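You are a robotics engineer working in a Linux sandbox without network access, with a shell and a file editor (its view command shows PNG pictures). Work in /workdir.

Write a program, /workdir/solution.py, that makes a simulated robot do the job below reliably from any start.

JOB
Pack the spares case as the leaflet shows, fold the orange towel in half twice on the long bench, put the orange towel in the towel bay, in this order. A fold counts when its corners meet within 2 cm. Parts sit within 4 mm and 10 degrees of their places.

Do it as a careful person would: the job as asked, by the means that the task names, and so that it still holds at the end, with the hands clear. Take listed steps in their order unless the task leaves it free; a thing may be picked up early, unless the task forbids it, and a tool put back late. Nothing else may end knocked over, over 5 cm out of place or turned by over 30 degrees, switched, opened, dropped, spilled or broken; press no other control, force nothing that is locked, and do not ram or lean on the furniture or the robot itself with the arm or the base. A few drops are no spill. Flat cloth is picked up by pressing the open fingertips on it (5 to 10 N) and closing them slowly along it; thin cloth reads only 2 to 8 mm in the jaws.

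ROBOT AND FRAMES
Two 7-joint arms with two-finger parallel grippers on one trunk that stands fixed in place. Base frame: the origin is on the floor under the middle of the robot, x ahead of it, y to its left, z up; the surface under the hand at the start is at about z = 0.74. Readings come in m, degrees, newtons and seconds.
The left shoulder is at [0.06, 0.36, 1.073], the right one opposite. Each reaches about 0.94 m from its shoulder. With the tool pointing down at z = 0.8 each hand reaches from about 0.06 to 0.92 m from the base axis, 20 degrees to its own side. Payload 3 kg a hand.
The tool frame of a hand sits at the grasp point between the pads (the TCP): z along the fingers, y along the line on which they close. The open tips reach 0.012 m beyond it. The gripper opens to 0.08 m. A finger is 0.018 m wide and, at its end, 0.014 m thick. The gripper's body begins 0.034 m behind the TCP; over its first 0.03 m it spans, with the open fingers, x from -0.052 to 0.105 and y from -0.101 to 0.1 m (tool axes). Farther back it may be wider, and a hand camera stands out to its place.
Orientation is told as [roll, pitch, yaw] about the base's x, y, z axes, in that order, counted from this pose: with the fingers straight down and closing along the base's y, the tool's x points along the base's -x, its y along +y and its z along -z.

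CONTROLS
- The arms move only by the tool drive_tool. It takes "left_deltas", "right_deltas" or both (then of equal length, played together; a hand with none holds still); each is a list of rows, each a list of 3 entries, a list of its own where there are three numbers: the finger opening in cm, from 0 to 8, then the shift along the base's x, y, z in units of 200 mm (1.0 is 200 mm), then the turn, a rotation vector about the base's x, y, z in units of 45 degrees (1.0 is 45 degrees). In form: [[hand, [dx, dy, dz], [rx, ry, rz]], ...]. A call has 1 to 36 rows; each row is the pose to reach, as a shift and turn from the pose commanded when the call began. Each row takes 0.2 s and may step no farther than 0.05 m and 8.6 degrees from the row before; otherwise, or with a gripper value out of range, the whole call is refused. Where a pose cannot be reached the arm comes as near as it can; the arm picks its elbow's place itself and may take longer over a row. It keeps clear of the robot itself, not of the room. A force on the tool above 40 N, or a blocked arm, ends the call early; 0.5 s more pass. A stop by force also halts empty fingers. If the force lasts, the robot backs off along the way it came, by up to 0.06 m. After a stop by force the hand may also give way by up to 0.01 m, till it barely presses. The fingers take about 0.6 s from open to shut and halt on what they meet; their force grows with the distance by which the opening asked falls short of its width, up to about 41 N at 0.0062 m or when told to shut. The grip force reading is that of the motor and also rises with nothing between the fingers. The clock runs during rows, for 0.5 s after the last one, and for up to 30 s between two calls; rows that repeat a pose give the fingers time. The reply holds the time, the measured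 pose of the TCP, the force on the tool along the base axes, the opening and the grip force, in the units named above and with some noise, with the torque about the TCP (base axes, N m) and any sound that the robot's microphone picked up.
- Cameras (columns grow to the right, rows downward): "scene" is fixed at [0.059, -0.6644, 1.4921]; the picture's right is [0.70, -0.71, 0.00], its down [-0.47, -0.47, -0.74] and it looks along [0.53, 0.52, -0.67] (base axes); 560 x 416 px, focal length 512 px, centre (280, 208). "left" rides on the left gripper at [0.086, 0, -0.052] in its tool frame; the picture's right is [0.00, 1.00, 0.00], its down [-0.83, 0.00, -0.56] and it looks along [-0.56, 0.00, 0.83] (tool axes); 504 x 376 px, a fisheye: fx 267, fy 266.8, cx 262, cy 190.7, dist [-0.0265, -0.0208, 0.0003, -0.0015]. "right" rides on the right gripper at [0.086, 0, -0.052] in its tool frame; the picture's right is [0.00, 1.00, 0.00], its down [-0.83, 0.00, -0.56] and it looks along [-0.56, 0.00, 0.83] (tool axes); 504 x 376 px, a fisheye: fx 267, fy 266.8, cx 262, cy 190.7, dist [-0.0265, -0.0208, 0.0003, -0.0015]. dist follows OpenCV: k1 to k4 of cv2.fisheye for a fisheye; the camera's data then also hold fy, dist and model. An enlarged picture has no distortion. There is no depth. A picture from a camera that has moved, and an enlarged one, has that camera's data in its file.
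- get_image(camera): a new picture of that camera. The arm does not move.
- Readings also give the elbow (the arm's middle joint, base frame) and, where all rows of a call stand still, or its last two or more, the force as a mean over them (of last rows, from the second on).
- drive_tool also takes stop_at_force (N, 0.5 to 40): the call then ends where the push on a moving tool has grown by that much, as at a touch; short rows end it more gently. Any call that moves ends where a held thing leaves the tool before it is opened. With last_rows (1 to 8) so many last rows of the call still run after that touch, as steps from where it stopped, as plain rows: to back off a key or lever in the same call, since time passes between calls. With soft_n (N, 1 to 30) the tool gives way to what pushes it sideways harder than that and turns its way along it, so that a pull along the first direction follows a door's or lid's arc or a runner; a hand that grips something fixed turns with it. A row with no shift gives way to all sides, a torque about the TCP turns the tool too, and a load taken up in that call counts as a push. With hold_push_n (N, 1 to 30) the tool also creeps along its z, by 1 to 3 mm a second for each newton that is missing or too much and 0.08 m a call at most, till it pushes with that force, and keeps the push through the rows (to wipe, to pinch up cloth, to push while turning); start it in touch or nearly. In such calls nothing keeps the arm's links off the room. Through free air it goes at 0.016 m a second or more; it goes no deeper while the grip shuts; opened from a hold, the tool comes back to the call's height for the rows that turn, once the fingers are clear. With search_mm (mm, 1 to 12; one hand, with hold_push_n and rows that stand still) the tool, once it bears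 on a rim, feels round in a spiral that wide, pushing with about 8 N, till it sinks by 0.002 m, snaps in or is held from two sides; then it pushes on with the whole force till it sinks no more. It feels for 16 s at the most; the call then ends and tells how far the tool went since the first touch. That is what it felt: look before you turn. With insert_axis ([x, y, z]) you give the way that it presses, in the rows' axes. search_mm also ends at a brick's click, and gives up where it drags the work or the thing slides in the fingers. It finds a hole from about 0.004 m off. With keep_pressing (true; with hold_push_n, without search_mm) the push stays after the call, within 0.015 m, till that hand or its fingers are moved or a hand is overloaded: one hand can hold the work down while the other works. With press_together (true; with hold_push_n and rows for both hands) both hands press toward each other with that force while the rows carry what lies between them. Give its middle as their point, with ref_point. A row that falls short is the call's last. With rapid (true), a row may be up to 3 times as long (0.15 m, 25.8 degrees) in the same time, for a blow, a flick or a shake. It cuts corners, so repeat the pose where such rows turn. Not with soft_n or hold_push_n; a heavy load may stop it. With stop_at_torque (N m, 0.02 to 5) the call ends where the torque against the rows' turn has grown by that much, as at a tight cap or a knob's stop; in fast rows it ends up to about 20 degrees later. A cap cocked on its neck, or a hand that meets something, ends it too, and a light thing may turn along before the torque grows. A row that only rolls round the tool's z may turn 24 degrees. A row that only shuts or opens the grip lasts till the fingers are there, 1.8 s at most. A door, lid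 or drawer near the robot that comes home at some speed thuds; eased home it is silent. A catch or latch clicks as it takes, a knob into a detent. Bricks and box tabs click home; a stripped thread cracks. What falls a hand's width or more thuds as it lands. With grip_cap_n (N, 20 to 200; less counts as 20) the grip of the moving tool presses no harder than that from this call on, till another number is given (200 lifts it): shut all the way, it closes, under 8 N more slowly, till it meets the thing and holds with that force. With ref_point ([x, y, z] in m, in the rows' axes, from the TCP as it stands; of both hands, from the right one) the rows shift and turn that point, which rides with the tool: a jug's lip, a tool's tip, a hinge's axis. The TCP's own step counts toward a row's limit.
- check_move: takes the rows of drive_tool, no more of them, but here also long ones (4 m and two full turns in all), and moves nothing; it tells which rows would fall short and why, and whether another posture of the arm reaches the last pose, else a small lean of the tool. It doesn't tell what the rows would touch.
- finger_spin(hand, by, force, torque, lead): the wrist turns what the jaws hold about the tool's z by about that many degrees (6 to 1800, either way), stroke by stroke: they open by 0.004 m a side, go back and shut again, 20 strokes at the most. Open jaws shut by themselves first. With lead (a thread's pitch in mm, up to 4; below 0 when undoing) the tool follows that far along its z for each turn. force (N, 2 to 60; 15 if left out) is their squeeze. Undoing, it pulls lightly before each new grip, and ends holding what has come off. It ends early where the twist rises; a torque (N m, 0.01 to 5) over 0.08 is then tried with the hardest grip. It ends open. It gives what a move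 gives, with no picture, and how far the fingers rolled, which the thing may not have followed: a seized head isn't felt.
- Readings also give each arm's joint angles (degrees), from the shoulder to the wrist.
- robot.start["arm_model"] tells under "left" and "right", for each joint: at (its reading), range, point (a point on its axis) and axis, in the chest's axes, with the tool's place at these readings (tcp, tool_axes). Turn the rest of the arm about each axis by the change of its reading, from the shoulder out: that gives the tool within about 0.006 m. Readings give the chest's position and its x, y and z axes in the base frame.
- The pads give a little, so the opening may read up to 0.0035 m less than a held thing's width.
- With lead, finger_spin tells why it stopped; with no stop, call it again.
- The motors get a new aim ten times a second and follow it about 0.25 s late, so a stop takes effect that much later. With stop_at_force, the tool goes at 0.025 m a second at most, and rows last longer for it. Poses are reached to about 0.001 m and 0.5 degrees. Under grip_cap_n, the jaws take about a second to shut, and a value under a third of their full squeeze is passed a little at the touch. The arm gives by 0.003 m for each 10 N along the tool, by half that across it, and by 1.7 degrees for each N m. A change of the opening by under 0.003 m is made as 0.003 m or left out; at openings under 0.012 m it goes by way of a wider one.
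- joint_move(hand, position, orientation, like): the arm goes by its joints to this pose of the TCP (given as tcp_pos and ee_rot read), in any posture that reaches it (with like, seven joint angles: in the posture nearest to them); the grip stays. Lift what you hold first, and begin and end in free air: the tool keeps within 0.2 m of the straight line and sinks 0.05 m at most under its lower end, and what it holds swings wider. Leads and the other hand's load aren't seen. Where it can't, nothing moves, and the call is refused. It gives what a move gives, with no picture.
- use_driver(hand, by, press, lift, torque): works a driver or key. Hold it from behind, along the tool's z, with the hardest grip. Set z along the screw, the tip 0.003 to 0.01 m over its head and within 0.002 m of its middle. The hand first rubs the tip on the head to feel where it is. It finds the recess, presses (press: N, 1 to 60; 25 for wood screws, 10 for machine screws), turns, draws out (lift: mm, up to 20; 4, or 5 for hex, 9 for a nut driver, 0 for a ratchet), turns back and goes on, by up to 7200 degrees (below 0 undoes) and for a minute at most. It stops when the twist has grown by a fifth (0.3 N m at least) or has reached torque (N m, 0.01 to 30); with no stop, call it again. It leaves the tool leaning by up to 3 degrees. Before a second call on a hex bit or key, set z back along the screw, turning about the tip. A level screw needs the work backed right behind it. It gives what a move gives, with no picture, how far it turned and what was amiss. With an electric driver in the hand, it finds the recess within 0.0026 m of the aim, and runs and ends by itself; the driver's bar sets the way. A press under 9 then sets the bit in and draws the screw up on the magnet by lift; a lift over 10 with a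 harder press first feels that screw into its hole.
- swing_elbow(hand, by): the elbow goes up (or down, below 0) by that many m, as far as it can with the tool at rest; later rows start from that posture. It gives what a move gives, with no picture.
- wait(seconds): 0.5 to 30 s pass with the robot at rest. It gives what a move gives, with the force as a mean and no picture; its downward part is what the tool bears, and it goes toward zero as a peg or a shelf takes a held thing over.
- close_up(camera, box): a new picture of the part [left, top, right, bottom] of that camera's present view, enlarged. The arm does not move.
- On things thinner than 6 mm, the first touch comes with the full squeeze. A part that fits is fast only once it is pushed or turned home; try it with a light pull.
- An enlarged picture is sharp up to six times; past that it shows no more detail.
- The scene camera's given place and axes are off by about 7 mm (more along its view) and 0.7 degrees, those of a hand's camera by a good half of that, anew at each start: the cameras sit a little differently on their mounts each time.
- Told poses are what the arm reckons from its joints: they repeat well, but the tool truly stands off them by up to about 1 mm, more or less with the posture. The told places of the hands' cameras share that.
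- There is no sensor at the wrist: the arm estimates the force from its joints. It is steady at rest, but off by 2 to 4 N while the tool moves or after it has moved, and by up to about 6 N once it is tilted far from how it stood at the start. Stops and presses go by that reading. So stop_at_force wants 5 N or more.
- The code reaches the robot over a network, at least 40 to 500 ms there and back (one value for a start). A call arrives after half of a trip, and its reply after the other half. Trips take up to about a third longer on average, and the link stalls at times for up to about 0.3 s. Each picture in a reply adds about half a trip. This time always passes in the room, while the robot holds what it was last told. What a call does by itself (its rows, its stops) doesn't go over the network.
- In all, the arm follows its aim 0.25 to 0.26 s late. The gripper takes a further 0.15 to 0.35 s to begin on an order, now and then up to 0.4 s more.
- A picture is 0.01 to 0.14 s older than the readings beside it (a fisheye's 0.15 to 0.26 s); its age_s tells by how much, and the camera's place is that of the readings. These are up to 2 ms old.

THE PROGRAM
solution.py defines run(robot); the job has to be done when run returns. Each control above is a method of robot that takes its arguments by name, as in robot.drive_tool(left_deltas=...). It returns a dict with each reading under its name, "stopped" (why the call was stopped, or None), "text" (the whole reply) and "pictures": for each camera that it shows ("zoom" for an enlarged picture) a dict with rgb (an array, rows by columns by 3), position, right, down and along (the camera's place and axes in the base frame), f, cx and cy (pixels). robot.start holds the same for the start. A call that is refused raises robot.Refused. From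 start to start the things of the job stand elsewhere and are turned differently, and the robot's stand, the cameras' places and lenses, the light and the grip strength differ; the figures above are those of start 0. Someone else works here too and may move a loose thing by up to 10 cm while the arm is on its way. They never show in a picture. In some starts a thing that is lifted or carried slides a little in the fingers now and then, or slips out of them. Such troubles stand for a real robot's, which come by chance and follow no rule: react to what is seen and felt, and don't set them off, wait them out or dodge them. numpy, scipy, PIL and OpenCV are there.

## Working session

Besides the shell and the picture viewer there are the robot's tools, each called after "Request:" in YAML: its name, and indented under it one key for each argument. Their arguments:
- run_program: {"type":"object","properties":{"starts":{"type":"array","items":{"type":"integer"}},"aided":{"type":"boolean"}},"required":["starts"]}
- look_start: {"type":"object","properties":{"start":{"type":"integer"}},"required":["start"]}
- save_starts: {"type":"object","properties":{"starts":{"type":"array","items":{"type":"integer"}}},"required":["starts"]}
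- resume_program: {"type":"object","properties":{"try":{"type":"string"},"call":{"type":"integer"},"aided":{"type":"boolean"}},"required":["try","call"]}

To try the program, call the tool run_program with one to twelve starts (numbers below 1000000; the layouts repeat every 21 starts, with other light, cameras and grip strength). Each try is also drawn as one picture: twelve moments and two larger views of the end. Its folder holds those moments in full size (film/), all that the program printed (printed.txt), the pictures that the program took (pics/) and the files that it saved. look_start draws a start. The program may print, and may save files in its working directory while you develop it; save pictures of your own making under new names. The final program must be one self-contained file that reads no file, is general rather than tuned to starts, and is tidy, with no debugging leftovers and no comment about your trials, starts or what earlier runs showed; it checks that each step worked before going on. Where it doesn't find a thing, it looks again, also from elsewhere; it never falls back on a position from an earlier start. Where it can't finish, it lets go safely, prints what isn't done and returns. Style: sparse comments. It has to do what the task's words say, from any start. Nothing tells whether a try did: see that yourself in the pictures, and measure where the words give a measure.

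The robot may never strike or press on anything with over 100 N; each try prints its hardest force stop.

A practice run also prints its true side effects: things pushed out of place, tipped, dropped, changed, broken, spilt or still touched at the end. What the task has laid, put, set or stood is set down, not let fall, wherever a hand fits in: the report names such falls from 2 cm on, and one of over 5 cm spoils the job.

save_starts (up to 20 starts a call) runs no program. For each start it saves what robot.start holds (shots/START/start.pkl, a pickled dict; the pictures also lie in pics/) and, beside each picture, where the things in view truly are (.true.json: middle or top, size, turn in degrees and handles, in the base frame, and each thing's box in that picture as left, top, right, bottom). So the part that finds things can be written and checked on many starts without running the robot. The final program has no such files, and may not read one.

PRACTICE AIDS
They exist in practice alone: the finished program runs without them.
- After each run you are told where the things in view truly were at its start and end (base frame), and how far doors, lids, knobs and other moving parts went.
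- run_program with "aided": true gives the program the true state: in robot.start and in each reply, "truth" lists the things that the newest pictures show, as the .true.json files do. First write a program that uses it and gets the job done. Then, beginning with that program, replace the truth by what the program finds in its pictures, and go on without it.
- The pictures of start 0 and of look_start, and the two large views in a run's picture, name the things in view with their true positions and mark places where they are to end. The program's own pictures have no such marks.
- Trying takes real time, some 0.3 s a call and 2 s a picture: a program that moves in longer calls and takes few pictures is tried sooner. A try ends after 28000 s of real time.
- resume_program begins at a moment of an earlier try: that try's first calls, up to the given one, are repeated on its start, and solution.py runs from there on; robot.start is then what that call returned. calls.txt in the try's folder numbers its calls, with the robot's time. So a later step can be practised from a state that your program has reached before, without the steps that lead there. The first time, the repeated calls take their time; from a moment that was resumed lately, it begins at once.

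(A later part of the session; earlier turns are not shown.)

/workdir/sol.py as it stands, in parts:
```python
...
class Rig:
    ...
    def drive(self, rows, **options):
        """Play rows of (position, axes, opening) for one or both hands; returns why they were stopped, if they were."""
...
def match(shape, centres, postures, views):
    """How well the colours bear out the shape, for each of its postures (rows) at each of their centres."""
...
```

```bash
cd /workdir; for k in 15 14; do echo == $k; grep -v ' confirm \| find \| held \| case sup\|unwind\|picked\|placed\|PLAN t\|PACKED' runs/085_start$k/log.txt | cut -c1-175; done
```

```text
== 15
[57]   lower left 3.4 [0.2, 2.2, 0.1] stopped in row 4 (right hand): the force on the tool changed by as muc
[81] TROUBLE in place : the case may have moved
[92] SEARCH grease pot
[164] TROUBLE in place : the case may have moved
[175] SEARCH valve insert
[235] INSPECT
[241] INSPECTED [] t=482
[241] END linesp 0.8/0 sealpo 0.8/0 greapo 2.8/0 moutmo 2.9/0 markbe 0.3/0 defobo 1.8/0 valvin 1.2/0 valvst 1.9/0 inflni 1.2/0 torcba 2.9/0
[241] HOME (array([0.564, 0.008, 0.74 ]), np.float64(134.99941709873036))
[247] LOOK 1 t=510 [0.69 0.07] sides [215 133 195 127] stray 68 TRUE d [ 67  73 103 134 175 194] z [ 3 13 31  8]
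[247]   spread_by_edge False
[253]   lift True [('l', [0.772, 0.08], 0.0037)]
[253]   lay to [0.599 0.034] 135 sense -1 span 0.00
[256]   spread_by_tip None
[263] LOOK 1 t=562 [0.573 0.029] sides [229 144 204 190] stray 51 TRUE d [ 63  89 141 198 225 287] z [10  5  3 22]
[263]   spread_by_edge False
[268]   lift True [('l', [0.617, 0.125], 0.0046)]
[268]   lay to [0.599 0.034] 135 sense -1 span 0.00
[271]   spread_by_tip None
[278] LOOK 1 t=604 [0.542 0.019] sides [136 280 182 235] stray 20 TRUE d [ 44  88 172 179 211 223] z [ 3 12  9 14]
[285]   lift True [('l', [0.592, 0.124], 0.003), ('r', [0.6, -0.073], 0.0044)]
[285]   lay to [0.578 0.013] 135 sense 1 span 0.24
[286]   SHORT through [('left', 'row 15: the arm would meet the other arm; short by 0.022 m and 3.0 degrees')]
[287]   SHORT through [('left', 'row 1: the arm would meet the other arm; short by 0.022 m and 2.0 degrees')]
[290]   spread_by_edge True
[297] LOOK 1 t=664 [0.612 0.024] sides [243 278 155 223] stray 129 TRUE d [107 133 138 197 224 232] z [ 3 52 10  3]
[297]   spread_by_edge False
[302]   lift True [('l', [0.716, 0.012], 0.0039)]
[302]   lay to [0.599 0.034] 135 sense -1 span 0.00
[305]   spread_by_tip None
[312] LOOK 1 t=714 [0.551 0.029] sides [237 137 269 281] stray 58 TRUE d [108 132 239 239 240 305] z [44 23  3  3]
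[321]   lift False [('l', [0.492, 0.105], 0.04), ('r', [0.473, -0.082], 0.0398)]
[321]   spread_by_edge True
[328] LOOK 1 t=748 [0.549 0.022] sides [283 201 208 287] stray 46 TRUE d [115 132 246 260 267 339] z [-1 18  3  3]
[334]   lift True [('l', [0.648, 0.038], 0.0083), ('r', [0.463, -0.093], 0.0044)]
[334]   lay to [0.578 0.013] 135 sense 1 span 0.23
[338]   spread_by_edge True
[345] LOOK 1 t=793 [0.594 0.068] sides [305 285 175 236] stray 38 TRUE d [ 94 167 261 261 268 343] z [ 3 43 11  3]
[345]   spread_by_edge False
[350]   lift True [('l', [0.532, -0.002], 0.0046)]
[350]   lay to [0.599 0.034] 135 sense -1 span 0.00
[353]   spread_by_tip None
[360] LOOK 1 t=837 [0.591 0.013] sides [255 262 277 278] stray 81 TRUE d [179 186 197 268 272 383] z [3 3 3 3]
[367]   lift True [('l', [0.667, 0.154], 0.0039), ('r', [0.688, -0.075], 0.0046)]
[367]   lay to [0.578 0.013] 135 sense 1 span 0.24
[371]   spread_by_edge True
[378] LOOK 1 t=904 [ 0.607 -0.095] sides [282 145 322  55] stray 28 TRUE d [ 71  85 143 225 265 349] z [  3   2 -50   3]
[378]   spread_by_edge False
[383]   lift True [('l', [0.717, 0.02], 0.0053)]
[383]   lay to [0.599 0.034] 135 sense -1 span 0.00
[386]   spread_by_tip None
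[393] LOOK 1 t=958 [ 0.599 -0.016] sides [178  96 328 233] stray 38 TRUE d [ 76  77 140 178 225 301] z [30 36  5 16]
[393]   spread_by_edge False
[398]   lift True [('l', [0.718, 0.035], 0.0037)]
[398]   lay to [0.599 0.034] 135 sense -1 span 0.00
[401]   spread_by_tip None
[408] LOOK 1 t=1005 [0.584 0.013] sides [280 203 229 206] stray 57 TRUE d [163 195 208 209 256 371] z [26  3  5  3]
[415]   lift True [('l', [0.551, 0.086], 0.0069), ('r', [0.516, -0.109], 0.0044)]
[415]   lay to [ 0.562 -0.003] 135 sense -1 span 0.24
[420]   spread_by_edge True
[427] LOOK 1 t=1068 [ 0.558 -0.008] sides [278 274 263 280] stray 8 TRUE d [247 272 277 279 379 380] z [3 3 3 3]
[427]   plan cost 0.80 way 133 end -137
[427]   FLAT sil-true [[-4, 8], [1, 4]]
[431]   lift True [('l', [0.714, -0.026], 0.0062), ('r', [0.562, -0.161], 0.0041)]
[442] LOOK 2 t=1106 [0.505 0.038] sides [283 133 280 138] stray 5 TRUE d [  5  14 264 268 277 281] z [ 3 19  8  3]
[442]   STRIP est [[6, 2], [6, 1]] sil [[12, 2], [7, -3]] TRUE [[4, 3], [13, 2]] A moved [[1, 8], [1, -2]]
[447]   lift True [('l', [0.584, 0.12], 0.009)]
[457] LOOK 4 t=1145 [ 0.447 -0.011] sides [139 135 134 141] stray 6 TRUE d [ 4  5  6  9  9 12] z [31 14  8  3]
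[457]   TOP est-sil [-14, -1] TRUE B,B',A' [[4, 4], [1, 5], [-8, 4]] A moved [5, 6] sil-A [8, 6]
[457]   est gap 18.7 A' [2, 2]
[457]   spread_by_edge False
[462]   lift True [('l', [0.394, -0.01], 0.0039)]
[462]   lay to [0.599 0.034] 135 sense -1 span 0.00
[465]   spread_by_tip None
[465] FOLD FAILED t=1174
[472] LOOK 1 t=1187 [0.62  0.012] sides [249 117 363 185] stray 41 TRUE d [ 89  99 188 201 263 343] z [ 3  3 10  3]
[472]   spread_by_edge False
[477]   lift True [('l', [0.755, 0.074], 0.0025)]
[477]   lay to [0.599 0.034] 135 sense -1 span 0.00
[480]   spread_by_tip None
[487] LOOK 1 t=1230 [0.57  0.006] sides [327 128 301 206] stray 59 TRUE d [ 65 184 188 190 230 360] z [ 3  3 11  8]
[497]   lift False [('l', [0.661, 0.012], 0.04), ('r', [0.507, -0.121], 0.0403)]
[497]   spread_by_edge True
[504] LOOK 1 t=1282 [0.577 0.002] sides [331 122 313 208] stray 62 TRUE d [ 72 184 188 189 235 363] z [3 3 4 8]
[510]   lift True [('l', [0.668, 0.009], 0.0046), ('r', [0.51, -0.13], 0.0044)]
[510]   lay to [0.578 0.013] 135 sense 1 span 0.21
[514]   spread_by_edge True
[521] LOOK 1 t=1342 [0.566 0.015] sides [272 277 271 275] stray 7 TRUE d [262 267 274 275 378 385] z [ 4  3  4 10]
[521]   plan cost 0.85 way 139 end -133
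[521]   FLAT sil-true [[-3, -2], [-7, 1]]
[525]   lift True [('l', [0.725, 0.016], 0.0044), ('r', [0.582, -0.14], 0.0041)]
[538] LOOK 2 t=1386 [0.516 0.056] sides [281 136 278 137] stray 8 TRUE d [ 10  13 264 272 277 285] z [ 3  3  9 12]
[538]   STRIP est [[9, -5], [9, 0]] sil [[7, -5], [-2, -4]] TRUE [[8, -6], [13, 2]] A moved [[2, -4], [-1, 0]]
[541] END linesp 0.8/0 sealpo 0.8/0 greapo 2.8/0 moutmo 2.9/0 markbe 0.3/0 defobo 1.8/0 valvin 1.2/0 valvst 1.9/0 inflni 1.2/0 torcba 2.9/0
[541] END towel TRUE d [ 10  16 253 254 260 261] z [ 3 20 28 13] t 1401.3 real 1923.7577652931213
== 14
[70]   lower left 2.7 [0.4, 1.0, 1.7] stopped in row 4 (right hand): the force on the tool changed by as muc
[135]   lower left 3.8 [0.4, -0.1, 2.0] stopped in row 4 (right hand): the force on the tool changed by as muc
[147]   lower left 3.0 [-1.1, 1.3, 1.1] stopped in row 4 (right hand): the force on the tool changed by as muc
[165] SEARCH inflator nipple
[178] TROUBLE in place : the part has slipped out
[180] SEARCH inflator nipple
[227] INSPECT
[233] INSPECTED [] t=470
[233] END linesp 2.3/0 sealpo 1.2/0 greapo 0.7/0 moutmo 2.2/0 markbe 0.7/0 defobo 2.1/0 valvin 1.7/0 valvst 1.5/0 inflni 1.1/0 torcba 1.3/0
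[233] HOME (array([ 0.54, -0.16,  0.74]), np.float64(90.03116698914505))
[239] LOOK 1 t=491 [ 0.555 -0.21 ] sides [160 226 178 174] stray 37 TRUE d [ 69 102 119 163 224 249] z [ 3  3 46  3]
[239]   spread_by_edge False
[243]   lift True [('r', [0.623, -0.281], 0.0046)]
[243]   lay to [ 0.552 -0.16 ] 90 sense -1 span 0.00
[246]   spread_by_tip None
[252] LOOK 1 t=523 [ 0.511 -0.157] sides [269 188 301 282] stray 26 TRUE d [155 255 265 271 272 385] z [3 3 3 3]
[258]   lift True [('l', [0.531, -0.028], 0.0034), ('r', [0.672, -0.189], 0.0043)]
[258]   lay to [ 0.581 -0.145] 90 sense 1 span 0.21
[262]   spread_by_edge True
[269] LOOK 1 t=582 [ 0.574 -0.143] sides [281 279 269 271] stray 10 TRUE d [262 266 270 275 375 384] z [9 3 3 3]
[269]   plan cost 1.36 way -177 end 95
[275]   lift True [('l', [0.462, -0.031], 0.0042), ('r', [0.478, -0.264], 0.005)]
[275]   lay to [ 0.544 -0.16 ] 90 sense -1 span 0.24
[279]   spread_by_edge True
[286] LOOK 1 t=635 [ 0.546 -0.161] sides [273 269 272 279] stray 8 TRUE d [266 266 270 275 379 383] z [3 5 3 3]
[286]   plan cost 0.96 way 0 end -90
[286]   FLAT sil-true [[6, -3], [8, 1]]
[290]   lift True [('l', [0.431, -0.055], 0.0058), ('r', [0.431, -0.264], 0.0151)]
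[300] LOOK 2 t=669 [ 0.619 -0.171] sides [286 152 290 117] stray 20 TRUE d [ 22  46 252 269 272 286] z [ 3  4  3 24]
[300]   STRIP est None sil None TRUE [[14, 17], [23, -40]] A moved [[-2, -8], [1, -5]]
[310]   lift False [('l', [0.644, -0.044], 0.0404), ('r', [0.657, -0.291], 0.04)]
[310]   spread_by_edge True
[310] FOLD FAILED t=701
[317] LOOK 1 t=714 [ 0.63  -0.166] sides [291 156 289 125] stray 16 TRUE d [ 26  38 245 265 271 289] z [ 3  3  3 21]
[323]   lift True [('l', [0.662, -0.06], 0.0067), ('r', [0.671, -0.287], 0.0043)]
[323]   lay to [ 0.581 -0.145] 90 sense 1 span 0.23
[327]   spread_by_edge True
[334] LOOK 1 t=762 [ 0.593 -0.131] sides [270 271 277 272] stray 13 TRUE d [257 258 268 273 372 376] z [3 3 8 9]
[341]   lift True [('l', [0.501, -0.017], 0.004), ('r', [0.477, -0.23], 0.004)]
[341]   lay to [ 0.544 -0.16 ] 90 sense -1 span 0.22
[345]   spread_by_edge True
[352] LOOK 1 t=812 [ 0.547 -0.155] sides [269 275 280 270] stray 7 TRUE d [265 267 270 275 379 383] z [3 6 3 8]
[352]   plan cost 0.87 way 0 end 90
[352]   FLAT sil-true [[7, 2], [6, -2]]
[357]   lift True [('l', [0.434, -0.049], 0.0067), ('r', [0.43, -0.258], 0.0046)]
[367] LOOK 2 t=847 [ 0.623 -0.151] sides [132 282 143 288] stray 17 TRUE d [ 12  33 257 267 276 286] z [ 3 12 14  6]
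[367]   STRIP est None sil None TRUE [[10, 6], [20, 26]] A moved [[0, 1], [-1, -3]]
[373]   lift True [('l', [0.658, -0.024], 0.0054), ('r', [0.671, -0.26], 0.0042)]
[373]   lay to [ 0.581 -0.145] 90 sense 1 span 0.24
[377]   spread_by_edge True
[377] FOLD FAILED t=887
[384] LOOK 1 t=900 [ 0.582 -0.146] sides [272 279 273 274] stray 7 TRUE d [263 265 273 275 377 384] z [7 4 3 3]
[384]   plan cost 1.42 way -180 end 90
[390]   lift True [('l', [0.481, -0.029], 0.0042), ('r', [0.477, -0.265], 0.0046)]
[390]   lay to [ 0.544 -0.16 ] 90 sense -1 span 0.24
[394]   spread_by_edge True
[401] LOOK 1 t=946 [ 0.544 -0.157] sides [276 271 268 279] stray 9 TRUE d [256 268 272 277 379 380] z [7 4 3 3]
[401]   plan cost 0.95 way 0 end 88
[401]   FLAT sil-true [[10, 0], [3, -2]]
[405]   lift True [('l', [0.43, -0.052], 0.0046), ('r', [0.429, -0.263], 0.0043)]
[415] LOOK 2 t=978 [ 0.62  -0.152] sides [286 139 278 132] stray 5 TRUE d [ 12  20 269 270 274 275] z [12  3  3  3]
[415]   STRIP est [[-1, 6], [-1, 11]] sil [[5, 5], [6, 13]] TRUE [[0, 20], [5, 11]] A moved [[1, -3], [3, 2]]
[418]   lift True [('r', [0.628, -0.265], 0.0079)]
[427] LOOK 4 t=1007 [ 0.618 -0.074] sides [132 142 140 146] stray 5 TRUE d [ 6 16 16 20 21 25] z [12 20  3  3]
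[427]   TOP est-sil [-18, -1] TRUE B,B',A' [[-2, 20], [19, 7], [3, 5]] A moved [-1, -2] sil-A [21, 10]
[427]   est gap 26.4 A' [2, -3]
[427]   spread_by_edge False
[432]   lift True [('l', [0.653, -0.03], 0.0065)]
[432]   lay to [ 0.534 -0.144] 102 sense -1 span 0.00
[435]   spread_by_tip None
[435] FOLD FAILED t=1037
[442] LOOK 1 t=1050 [ 0.469 -0.179] sides [137 282 141 263] stray 13 TRUE d [  9  16 263 269 270 277] z [17 10  3  9]
[442]   spread_by_edge False
[447]   lift True [('l', [0.354, -0.191], 0.004)]
[447]   lay to [ 0.534 -0.144] 102 sense -1 span 0.00
[450]   spread_by_tip None
[457] LOOK 1 t=1094 [ 0.513 -0.134] sides [177 321 171 260] stray 64 TRUE d [151 156 195 242 250 344] z [4 3 3 3]
[464]   lift True [('l', [0.65, -0.089], 0.0043), ('r', [0.567, -0.203], 0.0046)]
[464]   lay to [ 0.581 -0.145] 90 sense 1 span 0.24
[469]   spread_by_edge True
[476] LOOK 1 t=1158 [ 0.58  -0.149] sides [286 271 234 242] stray 23 TRUE d [225 246 270 277 342 374] z [ 5  3 20  3]
[482]   lift True [('l', [0.508, -0.026], 0.0042), ('r', [0.48, -0.257], 0.0048)]
[482]   lay to [ 0.544 -0.16 ] 90 sense -1 span 0.24
[486]   spread_by_edge True
[493] LOOK 1 t=1204 [ 0.552 -0.158] sides [259 272 257 276] stray 9 TRUE d [246 252 268 274 360 376] z [3 3 6 3]
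[500]   lift True [('l', [0.65, -0.038], 0.0039), ('r', [0.647, -0.271], 0.0043)]
[500]   lay to [ 0.581 -0.145] 90 sense 1 span 0.24
[504]   spread_by_edge True
[511] LOOK 1 t=1252 [ 0.581 -0.147] sides [263 276 273 278] stray 9 TRUE d [250 270 272 278 378 379] z [4 5 4 3]
[511]   plan cost 1.41 way 180 end 89
[517]   lift True [('l', [0.482, -0.027], 0.004), ('r', [0.478, -0.262], 0.004)]
[517]   lay to [ 0.544 -0.16 ] 90 sense -1 span 0.24
[521]   spread_by_edge True
[528] LOOK 1 t=1295 [ 0.547 -0.162] sides [254 276 282 278] stray 8 TRUE d [244 272 274 275 365 388] z [4 3 3 3]
[535]   lift True [('l', [0.648, -0.041], 0.0053), ('r', [0.647, -0.275], 0.004)]
[535]   lay to [ 0.581 -0.145] 90 sense 1 span 0.24
[539]   spread_by_edge True
[546] LOOK 1 t=1352 [ 0.573 -0.155] sides [274 279 268 273] stray 6 TRUE d [265 268 269 279 381 383] z [4 5 4 3]
[546]   plan cost 1.39 way -177 end -87
[552]   lift True [('l', [0.462, -0.045], 0.0042), ('r', [0.481, -0.282], 0.004)]
[552]   lay to [ 0.544 -0.16 ] 90 sense -1 span 0.24
[556]   spread_by_edge True
[563] LOOK 1 t=1396 [ 0.547 -0.157] sides [284 277 253 277] stray 9 TRUE d [248 272 272 277 370 386] z [3 3 3 3]
[564] END linesp 2.3/0 sealpo 1.2/0 greapo 0.7/0 moutmo 2.2/0 markbe 0.7/0 defobo 2.1/0 valvin 1.7/0 valvst 1.5/0 inflni 1.1/0 torcba 1.3/0
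[564] END towel TRUE d [248 272 272 277 370 386] z [3 3 3 3] t 1403.1 real 1960.157871723175
```

```bash
cd /workdir && cat tmp/c1.py && python3 tmp/c1.py 085_start14:286,300,352,367,401,415,427,493,528
```

```text
import sys; sys.path.insert(0,'/workdir')
from dv import *
ims=[];labs=[]
for a in sys.argv[1:]:
    run,ns=a.split(':'); V=views(run)
    for n in map(int,ns.split(',')):
        vs=[v for v in V if n-5<v.n<=n]
        for v in vs[:1]+vs[-1:]:
            im=bgr(v).copy()
            for c in v.truth['orange towel']['own_corners']:
                u=v.project(np.array(c)); cv2.circle(im,(int(u[0]),int(u[1])),2,(0,255,0),-1)
            ims.append(im); labs.append('%s %d'%(run,v.n))
mont(ims,'/workdir/tmp/o.png',4,.75,labs)
```

View /workdir/tmp/o.png

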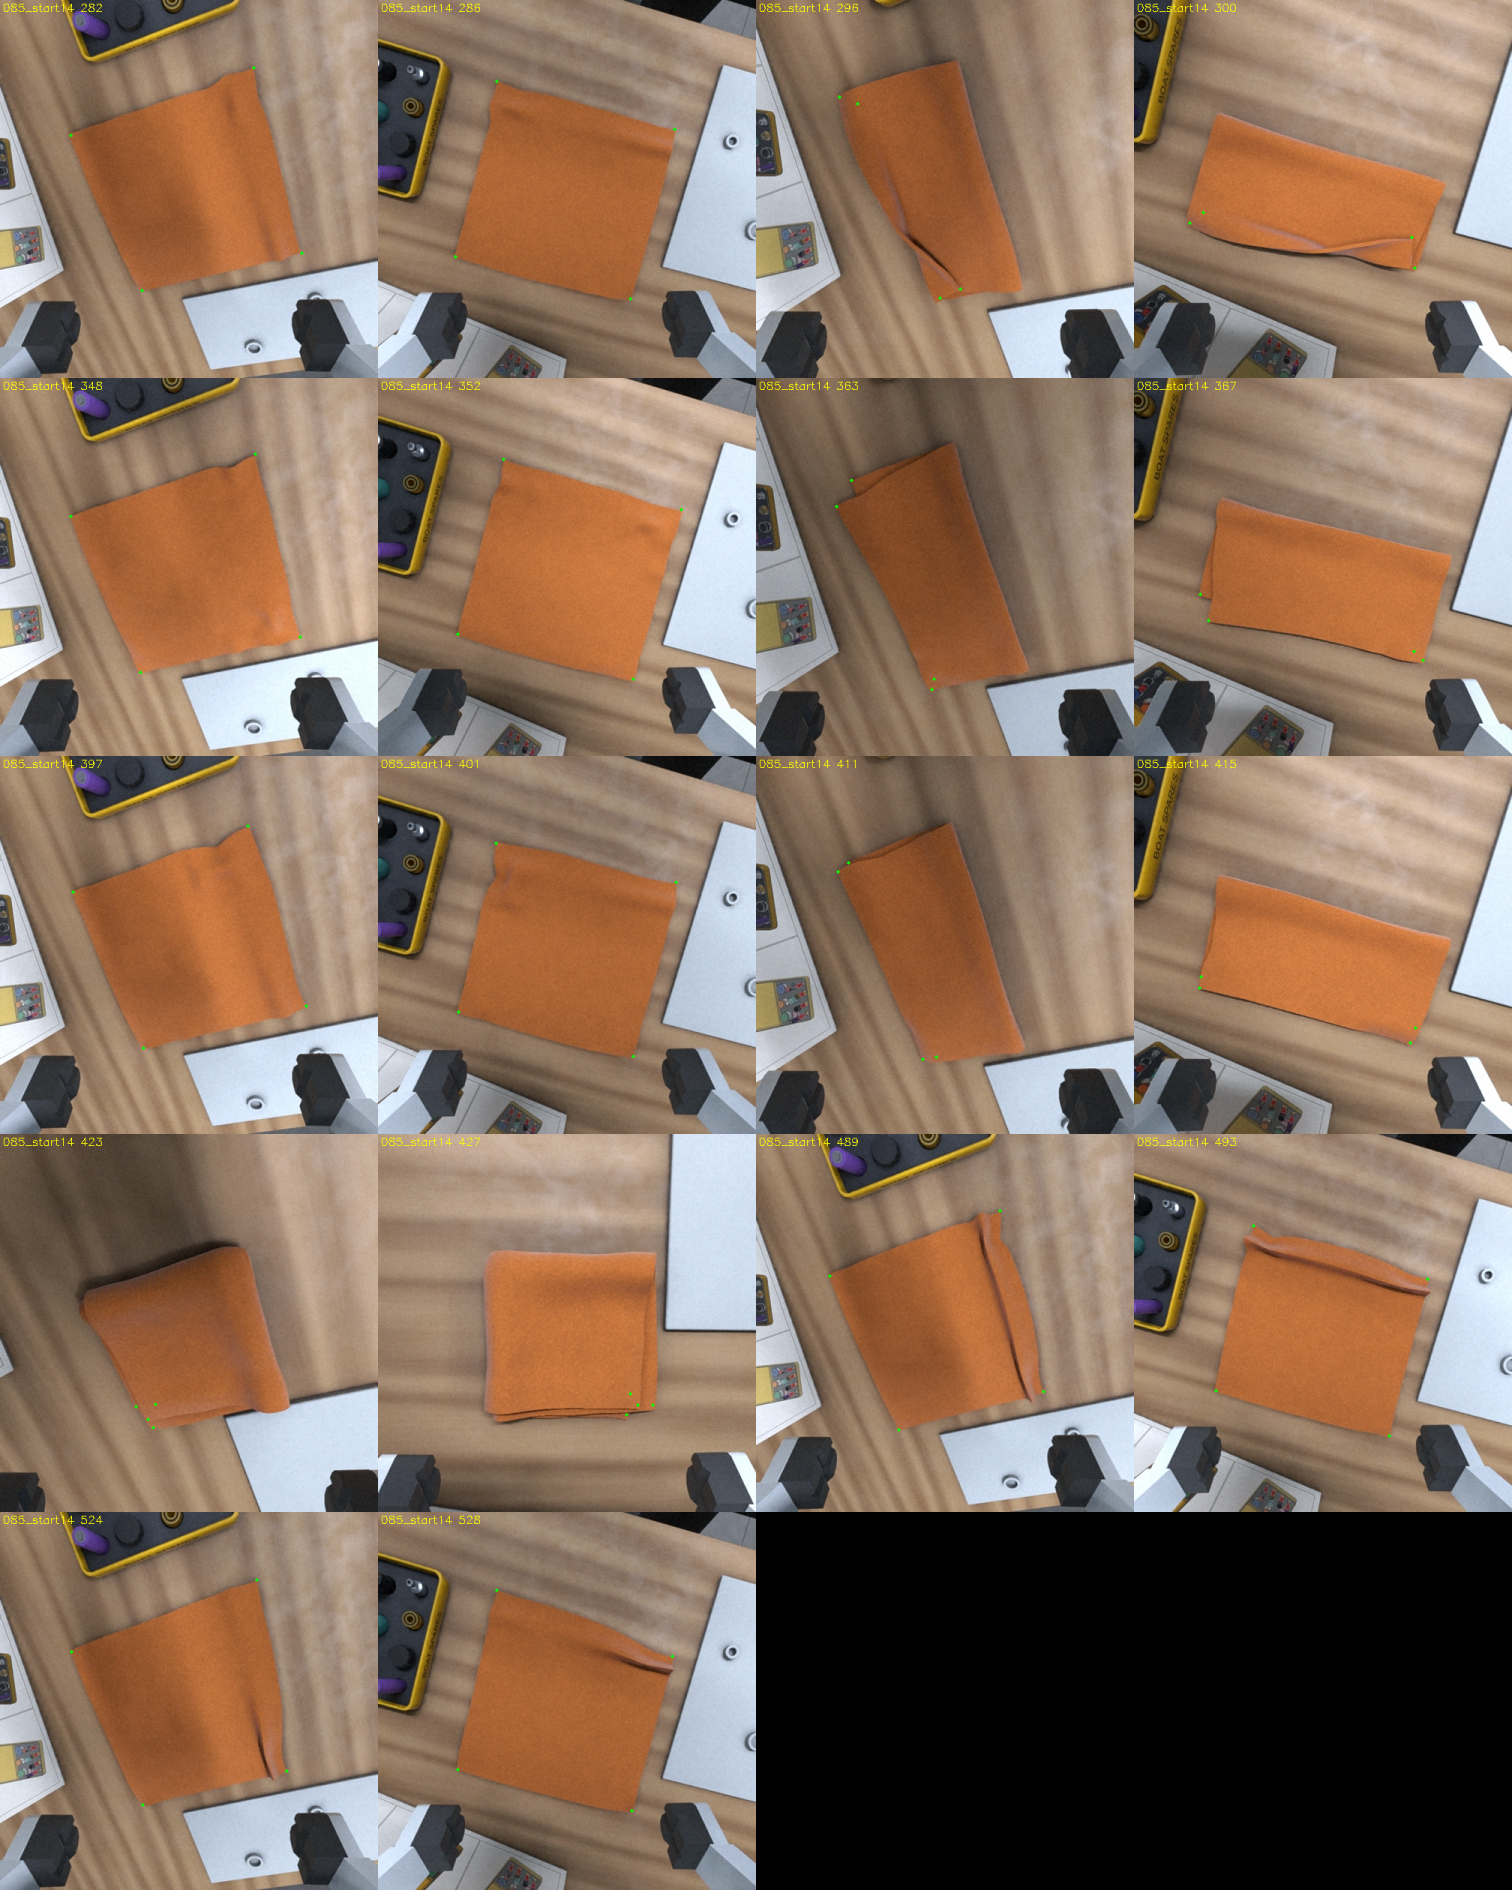

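```bash
cd /workdir && grep -H 'STRIP\|TOP est\|FLAT sil\|plan cost' runs/0[6-8]*/log.txt | cut -c6-170 | tail -50; python3 tmp/c1.py 085_start15:263,278,297,312,345,360,378,427,442,457
```

```text
072_start9/log.txt:[11]   plan cost 0.82 way 180 end 90
072_start9/log.txt:[11]   FLAT sil-true [[3, 4], [-2, -1]]
072_start9/log.txt:[28]   STRIP est [[8, 6], [8, 7]] sil [[10, 4], [2, 6]] TRUE [[11, 4], [16, 10]] A moved [[1, -2], [-1, 0]]
072_start9/log.txt:[44]   TOP est-sil [-6, -4] TRUE B,B',A' [[11, 4], [14, 3], [0, -3]] A moved [0, -1] sil-A [18, 4]
072_start9/log.txt:[58]   TOP est-sil [1, -1] TRUE B,B',A' [[42, 11], [48, 9], [30, 2]] A moved [-495, -278] sil-A [44, 12]
080_start9/log.txt:[25]   TOP est-sil [-16, -12] TRUE B,B',A' [[6, 12], [9, 13], [-7, 4]] A moved [391, -447] sil-A [11, 17]
081_start9/log.txt:[25]   TOP est-sil [-16, -8] TRUE B,B',A' [[10, 10], [14, 9], [-2, 2]] A moved [-285, 569] sil-A [14, 10]
082_start15/log.txt:[286]   plan cost 1.27 way -152 end 117
082_start15/log.txt:[440]   plan cost 1.17 way -155 end 113
082_start15/log.txt:[586]   plan cost 1.16 way -155 end 114
082_start15/log.txt:[621]   plan cost 1.17 way -155 end 114
082_start15/log.txt:[655]   plan cost 1.17 way -155 end 115
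082_start4/log.txt:[661]   plan cost 1.03 way 2 end -88
082_start4/log.txt:[661]   FLAT sil-true [[3, -3], [3, 2]]
082_start4/log.txt:[675]   STRIP est [[10, -5], [10, 5]] sil [[14, -3], [4, 2]] TRUE [[15, -9], [16, 7]] A moved [[0, 0], [0, 0]]
082_start4/log.txt:[687]   STRIP est [[-24, -7], [-24, -1]] sil [[36, -6], [60, 0]] TRUE [[15, -10], [-12, 8]] A moved [[21, -4], [64, -6]]
085_start14/log.txt:[269]   plan cost 1.36 way -177 end 95
085_start14/log.txt:[286]   plan cost 0.96 way 0 end -90
085_start14/log.txt:[286]   FLAT sil-true [[6, -3], [8, 1]]
085_start14/log.txt:[300]   STRIP est None sil None TRUE [[14, 17], [23, -40]] A moved [[-2, -8], [1, -5]]
085_start14/log.txt:[352]   plan cost 0.87 way 0 end 90
085_start14/log.txt:[352]   FLAT sil-true [[7, 2], [6, -2]]
085_start14/log.txt:[367]   STRIP est None sil None TRUE [[10, 6], [20, 26]] A moved [[0, 1], [-1, -3]]
085_start14/log.txt:[384]   plan cost 1.42 way -180 end 90
085_start14/log.txt:[401]   plan cost 0.95 way 0 end 88
085_start14/log.txt:[401]   FLAT sil-true [[10, 0], [3, -2]]
085_start14/log.txt:[415]   STRIP est [[-1, 6], [-1, 11]] sil [[5, 5], [6, 13]] TRUE [[0, 20], [5, 11]] A moved [[1, -3], [3, 2]]
085_start14/log.txt:[427]   TOP est-sil [-18, -1] TRUE B,B',A' [[-2, 20], [19, 7], [3, 5]] A moved [-1, -2] sil-A [21, 10]
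085_start14/log.txt:[511]   plan cost 1.41 way 180 end 89
085_start14/log.txt:[546]   plan cost 1.39 way -177 end -87
085_start15/log.txt:[427]   plan cost 0.80 way 133 end -137
085_start15/log.txt:[427]   FLAT sil-true [[-4, 8], [1, 4]]
085_start15/log.txt:[442]   STRIP est [[6, 2], [6, 1]] sil [[12, 2], [7, -3]] TRUE [[4, 3], [13, 2]] A moved [[1, 8], [1, -2]]
085_start15/log.txt:[457]   TOP est-sil [-14, -1] TRUE B,B',A' [[4, 4], [1, 5], [-8, 4]] A moved [5, 6] sil-A [8, 6]
085_start15/log.txt:[521]   plan cost 0.85 way 139 end -133
085_start15/log.txt:[521]   FLAT sil-true [[-3, -2], [-7, 1]]
085_start15/log.txt:[538]   STRIP est [[9, -5], [9, 0]] sil [[7, -5], [-2, -4]] TRUE [[8, -6], [13, 2]] A moved [[2, -4], [-1, 0]]
```

View /workdir/tmp/o.png

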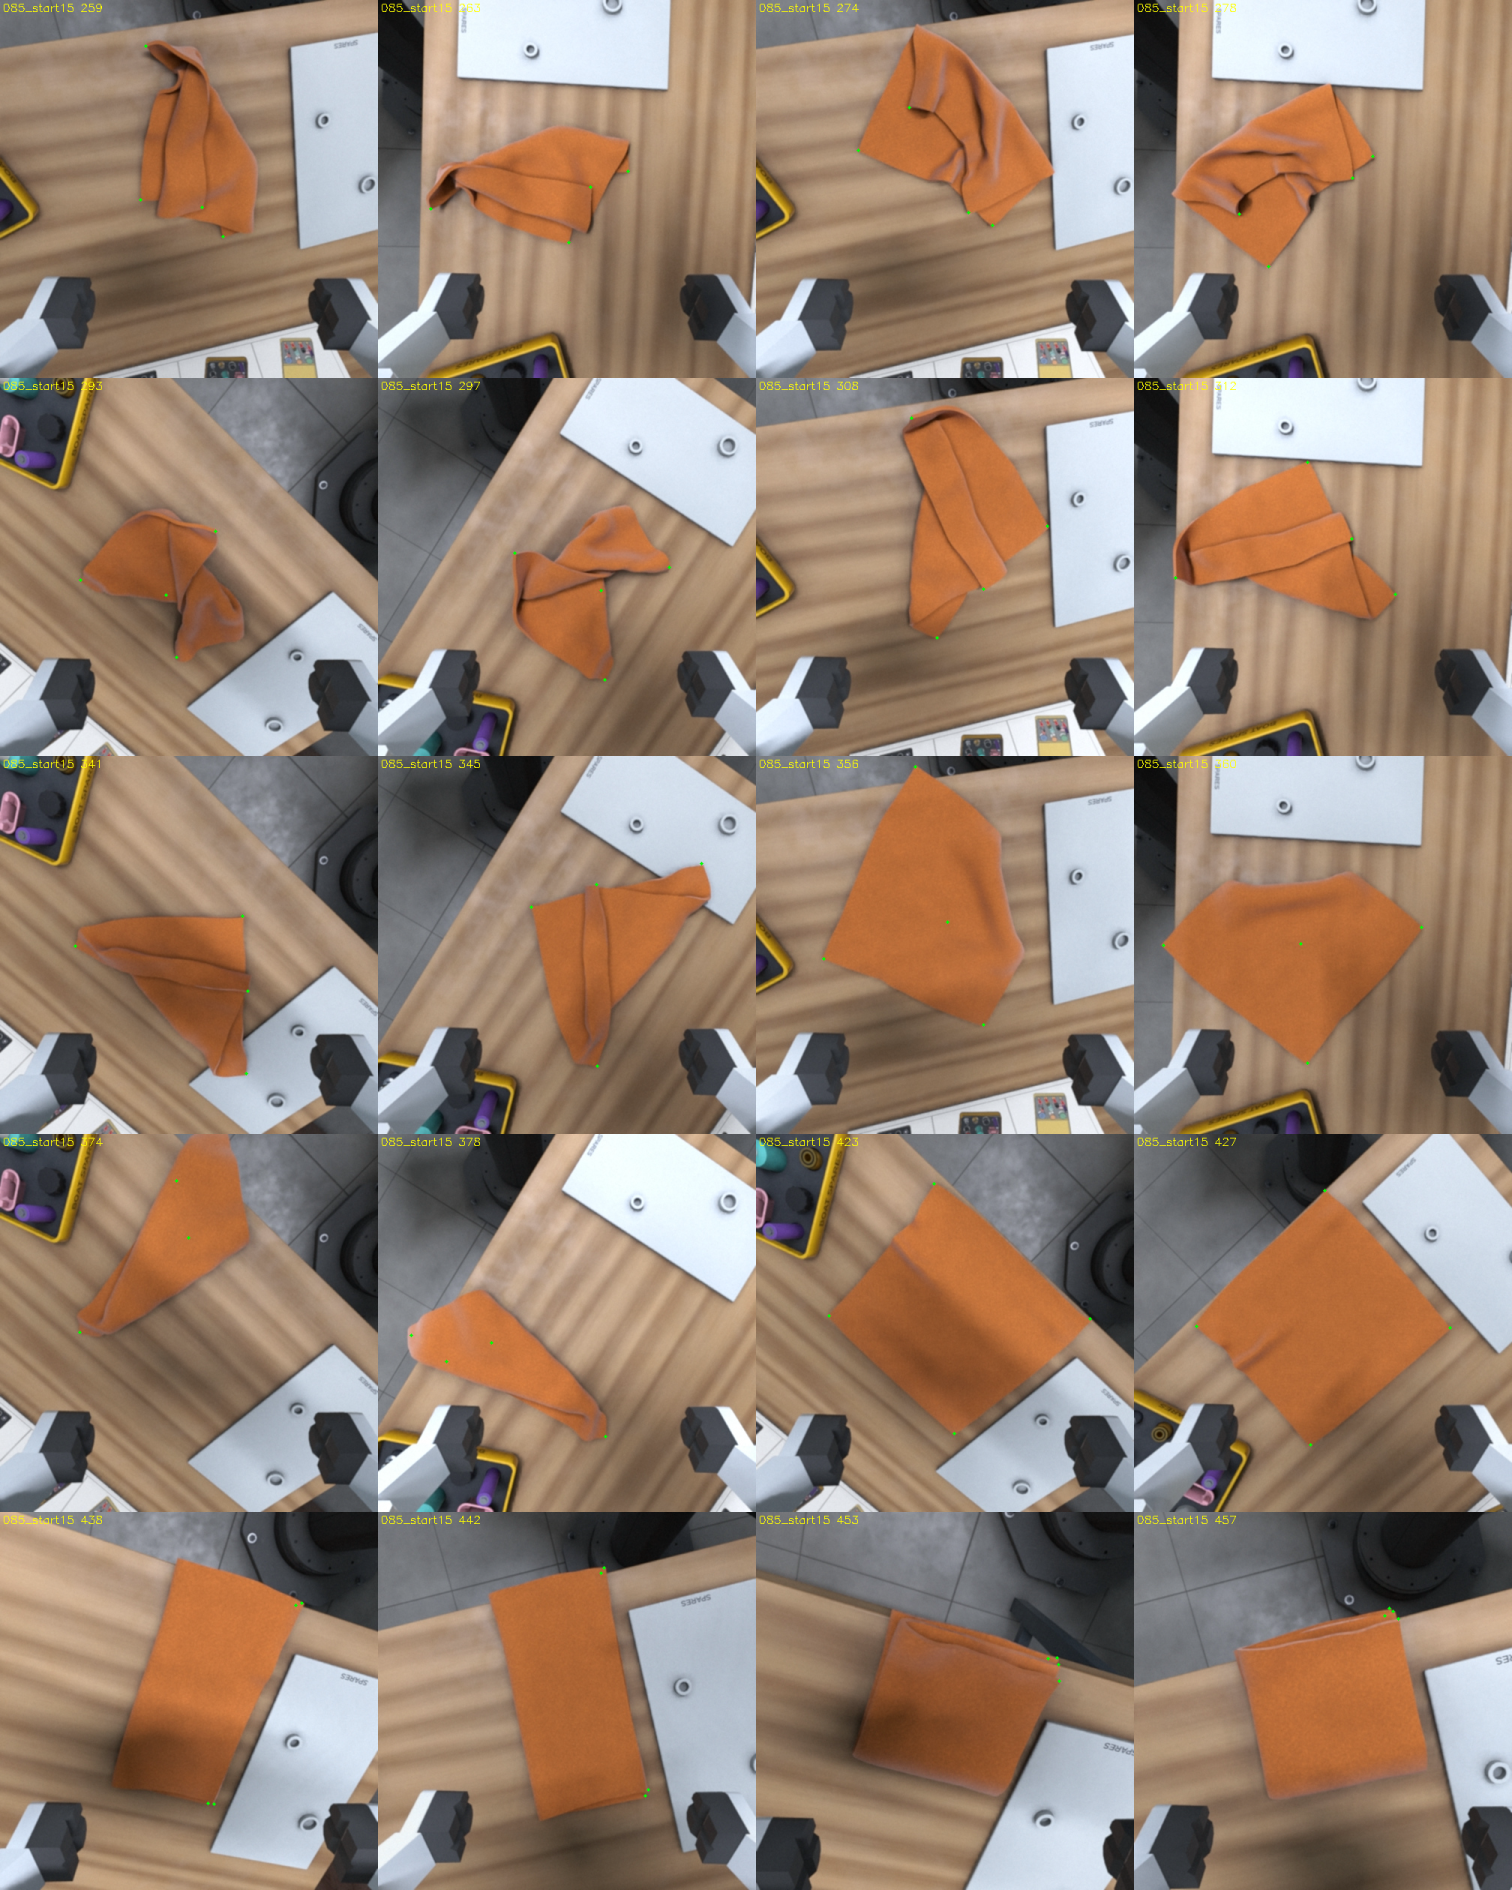

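```bash
cd /workdir && cat > tmp/dr.py <<'E'
import sys,ast,re
run,a,b=sys.argv[1],int(sys.argv[2]),int(sys.argv[3])
for l in open('/workdir/runs/%s/drive.txt'%run):
    n=int(l.split()[0])
    if a<=n<=b:
        m=re.match(r"(\d+) ([\d.]+) \d+ (\[\(.*?\]\)\]) (\{.*?\})(.*)",l)
        H=ast.literal_eval(m.group(3))
        print(n,m.group(2),' | '.join('%s%d %s %s F%s o%.1f g%.0f'%(h[0],h[1],[round(x*1000) for x in h[2]],[round(x) for x in h[3]],[round(x) for x in h[4]],h[5]*1000,h[6]) for h in H).replace(', ',','),m.group(4).replace("'",''),m.group(5)[:60])
E
python3 tmp/dr.py 085_start15 361 372; echo; python3 tmp/dr.py 085_start15 329 339; echo;  python3 tmp/dr.py 085_start15 280 290
```

```text
361 843.9 l19 [667,225,919] [0,0,-82] F[-1,0,4] o39.6 g0 | r19 [688,-143,919] [0,0,97] F[-1,1,0] o40.0 g0 {}   
363 848.0 l6 [667,154,782] [0,0,-82] F[-1,-1,3] o39.6 g0 | r6 [687,-74,782] [0,0,96] F[-1,-2,0] o40.0 g0 {}   
364 850.1 l3 [668,154,757] [0,0,-82] F[-2,0,6] o39.6 g0 {stop_at_force: 6}  stopped in row 3 (left hand): the force on the tool changed
365 852.1 r3 [687,-74,757] [0,0,96] F[-2,0,3] o40.0 g0 {stop_at_force: 6}  stopped in row 3 (right hand): the force on the tool change
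366 860.7 l11 [668,154,757] [0,0,-82] F[0,-2,6] o3.9 g5 | r11 [688,-74,757] [0,0,96] F[-2,1,7] o4.6 g20 {hold_push_n: 7}   
367 861.9 l3 [667,154,779] [0,0,-82] F[-1,-2,4] o3.9 g4 | r3 [687,-74,777] [0,0,96] F[-3,0,0] o4.6 g20 {}   
368 865.6 l17 [476,39,1030] [0,0,-61] F[-1,1,2] o0.0 g25 | r17 [588,-163,1030] [0,0,119] F[-2,1,0] o4.6 g20 {}  stopped in row 12 (left hand): the held thing left the tool
369 869.6 l17 [564,161,761] [0,0,-45] F[-1,0,0] o0.0 g25 | r17 [726,-2,761] [0,0,135] F[-2,0,3] o4.4 g20 {}   
370 890.7 l6 [564,162,761] [0,0,-45] F[-1,0,0] o45.1 g0 | r6 [727,-2,761] [0,0,135] F[-2,0,2] o45.3 g0 {}   
371 892.0 l3 [563,162,900] [0,0,-45] F[-1,-1,3] o45.1 g0 | r3 [726,-2,901] [0,0,135] F[-2,-2,0] o45.3 g0 {}   
372 895.1 l12 [400,630,1050] [0,0,0] F[-1,0,3] o45.1 g0 {}   

329 754.0 l19 [648,108,920] [0,0,-145] F[1,0,2] o40.0 g0 | r19 [462,-164,920] [0,0,34] F[-1,0,1] o39.8 g0 {}   
330 756.5 l6 [647,39,787] [0,0,-145] F[0,-2,2] o40.0 g0 | r6 [463,-93,788] [0,0,34] F[-2,0,1] o39.8 g0 {}   
331 758.7 l4 [648,38,761] [0,0,-145] F[-1,0,3] o40.0 g0 {stop_at_force: 6}  stopped in row 4 (left hand): the force on the tool changed
332 760.9 r4 [464,-92,757] [0,0,34] F[0,-1,2] o39.8 g0 {stop_at_force: 6}  stopped in row 4 (right hand): the force on the tool change
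333 766.0 l11 [648,38,760] [0,0,-145] F[0,0,7] o8.3 g20 | r11 [464,-92,757] [0,0,34] F[0,-2,7] o4.6 g32 {hold_push_n: 7}   
334 767.2 l3 [648,38,781] [0,0,-145] F[0,-1,1] o8.3 g20 | r3 [463,-94,780] [0,0,34] F[-1,-1,-1] o4.4 g32 {}   
335 772.8 l21 [355,-48,1030] [0,0,-45] F[1,0,0] o7.6 g18 | r21 [517,-209,1030] [0,0,135] F[0,-1,-1] o4.1 g32 {}   
336 776.2 l14 [565,161,762] [0,0,-45] F[0,-1,5] o7.6 g17 | r14 [725,0,762] [0,0,135] F[0,-1,1] o4.1 g32 {}   
337 779.4 l6 [565,161,761] [0,0,-45] F[1,-1,3] o44.9 g0 | r6 [725,0,762] [0,0,135] F[0,-1,1] o45.1 g0 {}   
338 780.6 l3 [565,160,900] [0,0,-45] F[-1,-1,-1] o44.9 g0 | r3 [725,0,899] [0,0,135] F[-2,1,0] o45.1 g0 {}   
339 784.4 l12 [401,630,1050] [0,0,0] F[0,-1,2] o44.9 g0 {}   

281 616.1 l6 [591,124,784] [0,0,-102] F[-2,-1,0] o39.8 g0 | r6 [599,-74,783] [0,0,97] F[1,-1,-1] o39.6 g0 {}   
282 618.1 l3 [591,123,760] [0,0,-102] F[0,0,2] o39.8 g0 {stop_at_force: 6}  stopped in row 3 (left hand): the force on the tool changed
283 620.2 r3 [600,-73,757] [0,0,97] F[0,0,3] o39.6 g0 {stop_at_force: 6}  stopped in row 3 (right hand): the force on the tool change
284 628.8 l11 [591,123,758] [0,0,-102] F[-2,-2,7] o3.5 g5 | r11 [600,-73,757] [0,0,97] F[-1,0,8] o4.4 g32 {hold_push_n: 7}   
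285 630.0 l3 [591,123,781] [0,0,-102] F[-1,0,2] o3.0 g4 | r3 [600,-74,778] [0,0,97] F[-2,-1,0] o4.4 g32 {}   
286 635.0 l17 [383,-44,1030] [0,0,-48] F[0,1,3] o3.0 g3 | r17 [507,-198,1030] [0,0,135] F[-1,-1,0] o4.1 g32 {}   ['left hand out of reach, approached as far as the arm can
287 636.0 l14 [377,-49,1021] [0,0,-47] F[1,-1,2] o3.0 g3 | r14 [506,-199,1005] [0,0,135] F[-1,-2,-1] o4.1 g32 {}   ['left hand out of reach, approached as far as the arm can
288 638.6 l10 [575,148,761] [0,0,-45] F[0,0,2] o3.0 g4 | r10 [716,10,761] [0,0,135] F[-1,0,0] o4.1 g32 {}   
289 650.5 l6 [576,150,761] [0,0,-45] F[1,1,2] o45.1 g0 | r6 [716,10,761] [0,0,135] F[-1,-1,0] o45.3 g0 {}   
290 651.7 l3 [575,150,899] [0,0,-45] F[0,0,2] o45.1 g0 | r3 [715,9,899] [0,0,135] F[0,1,-2] o45.3 g0 {}   
```

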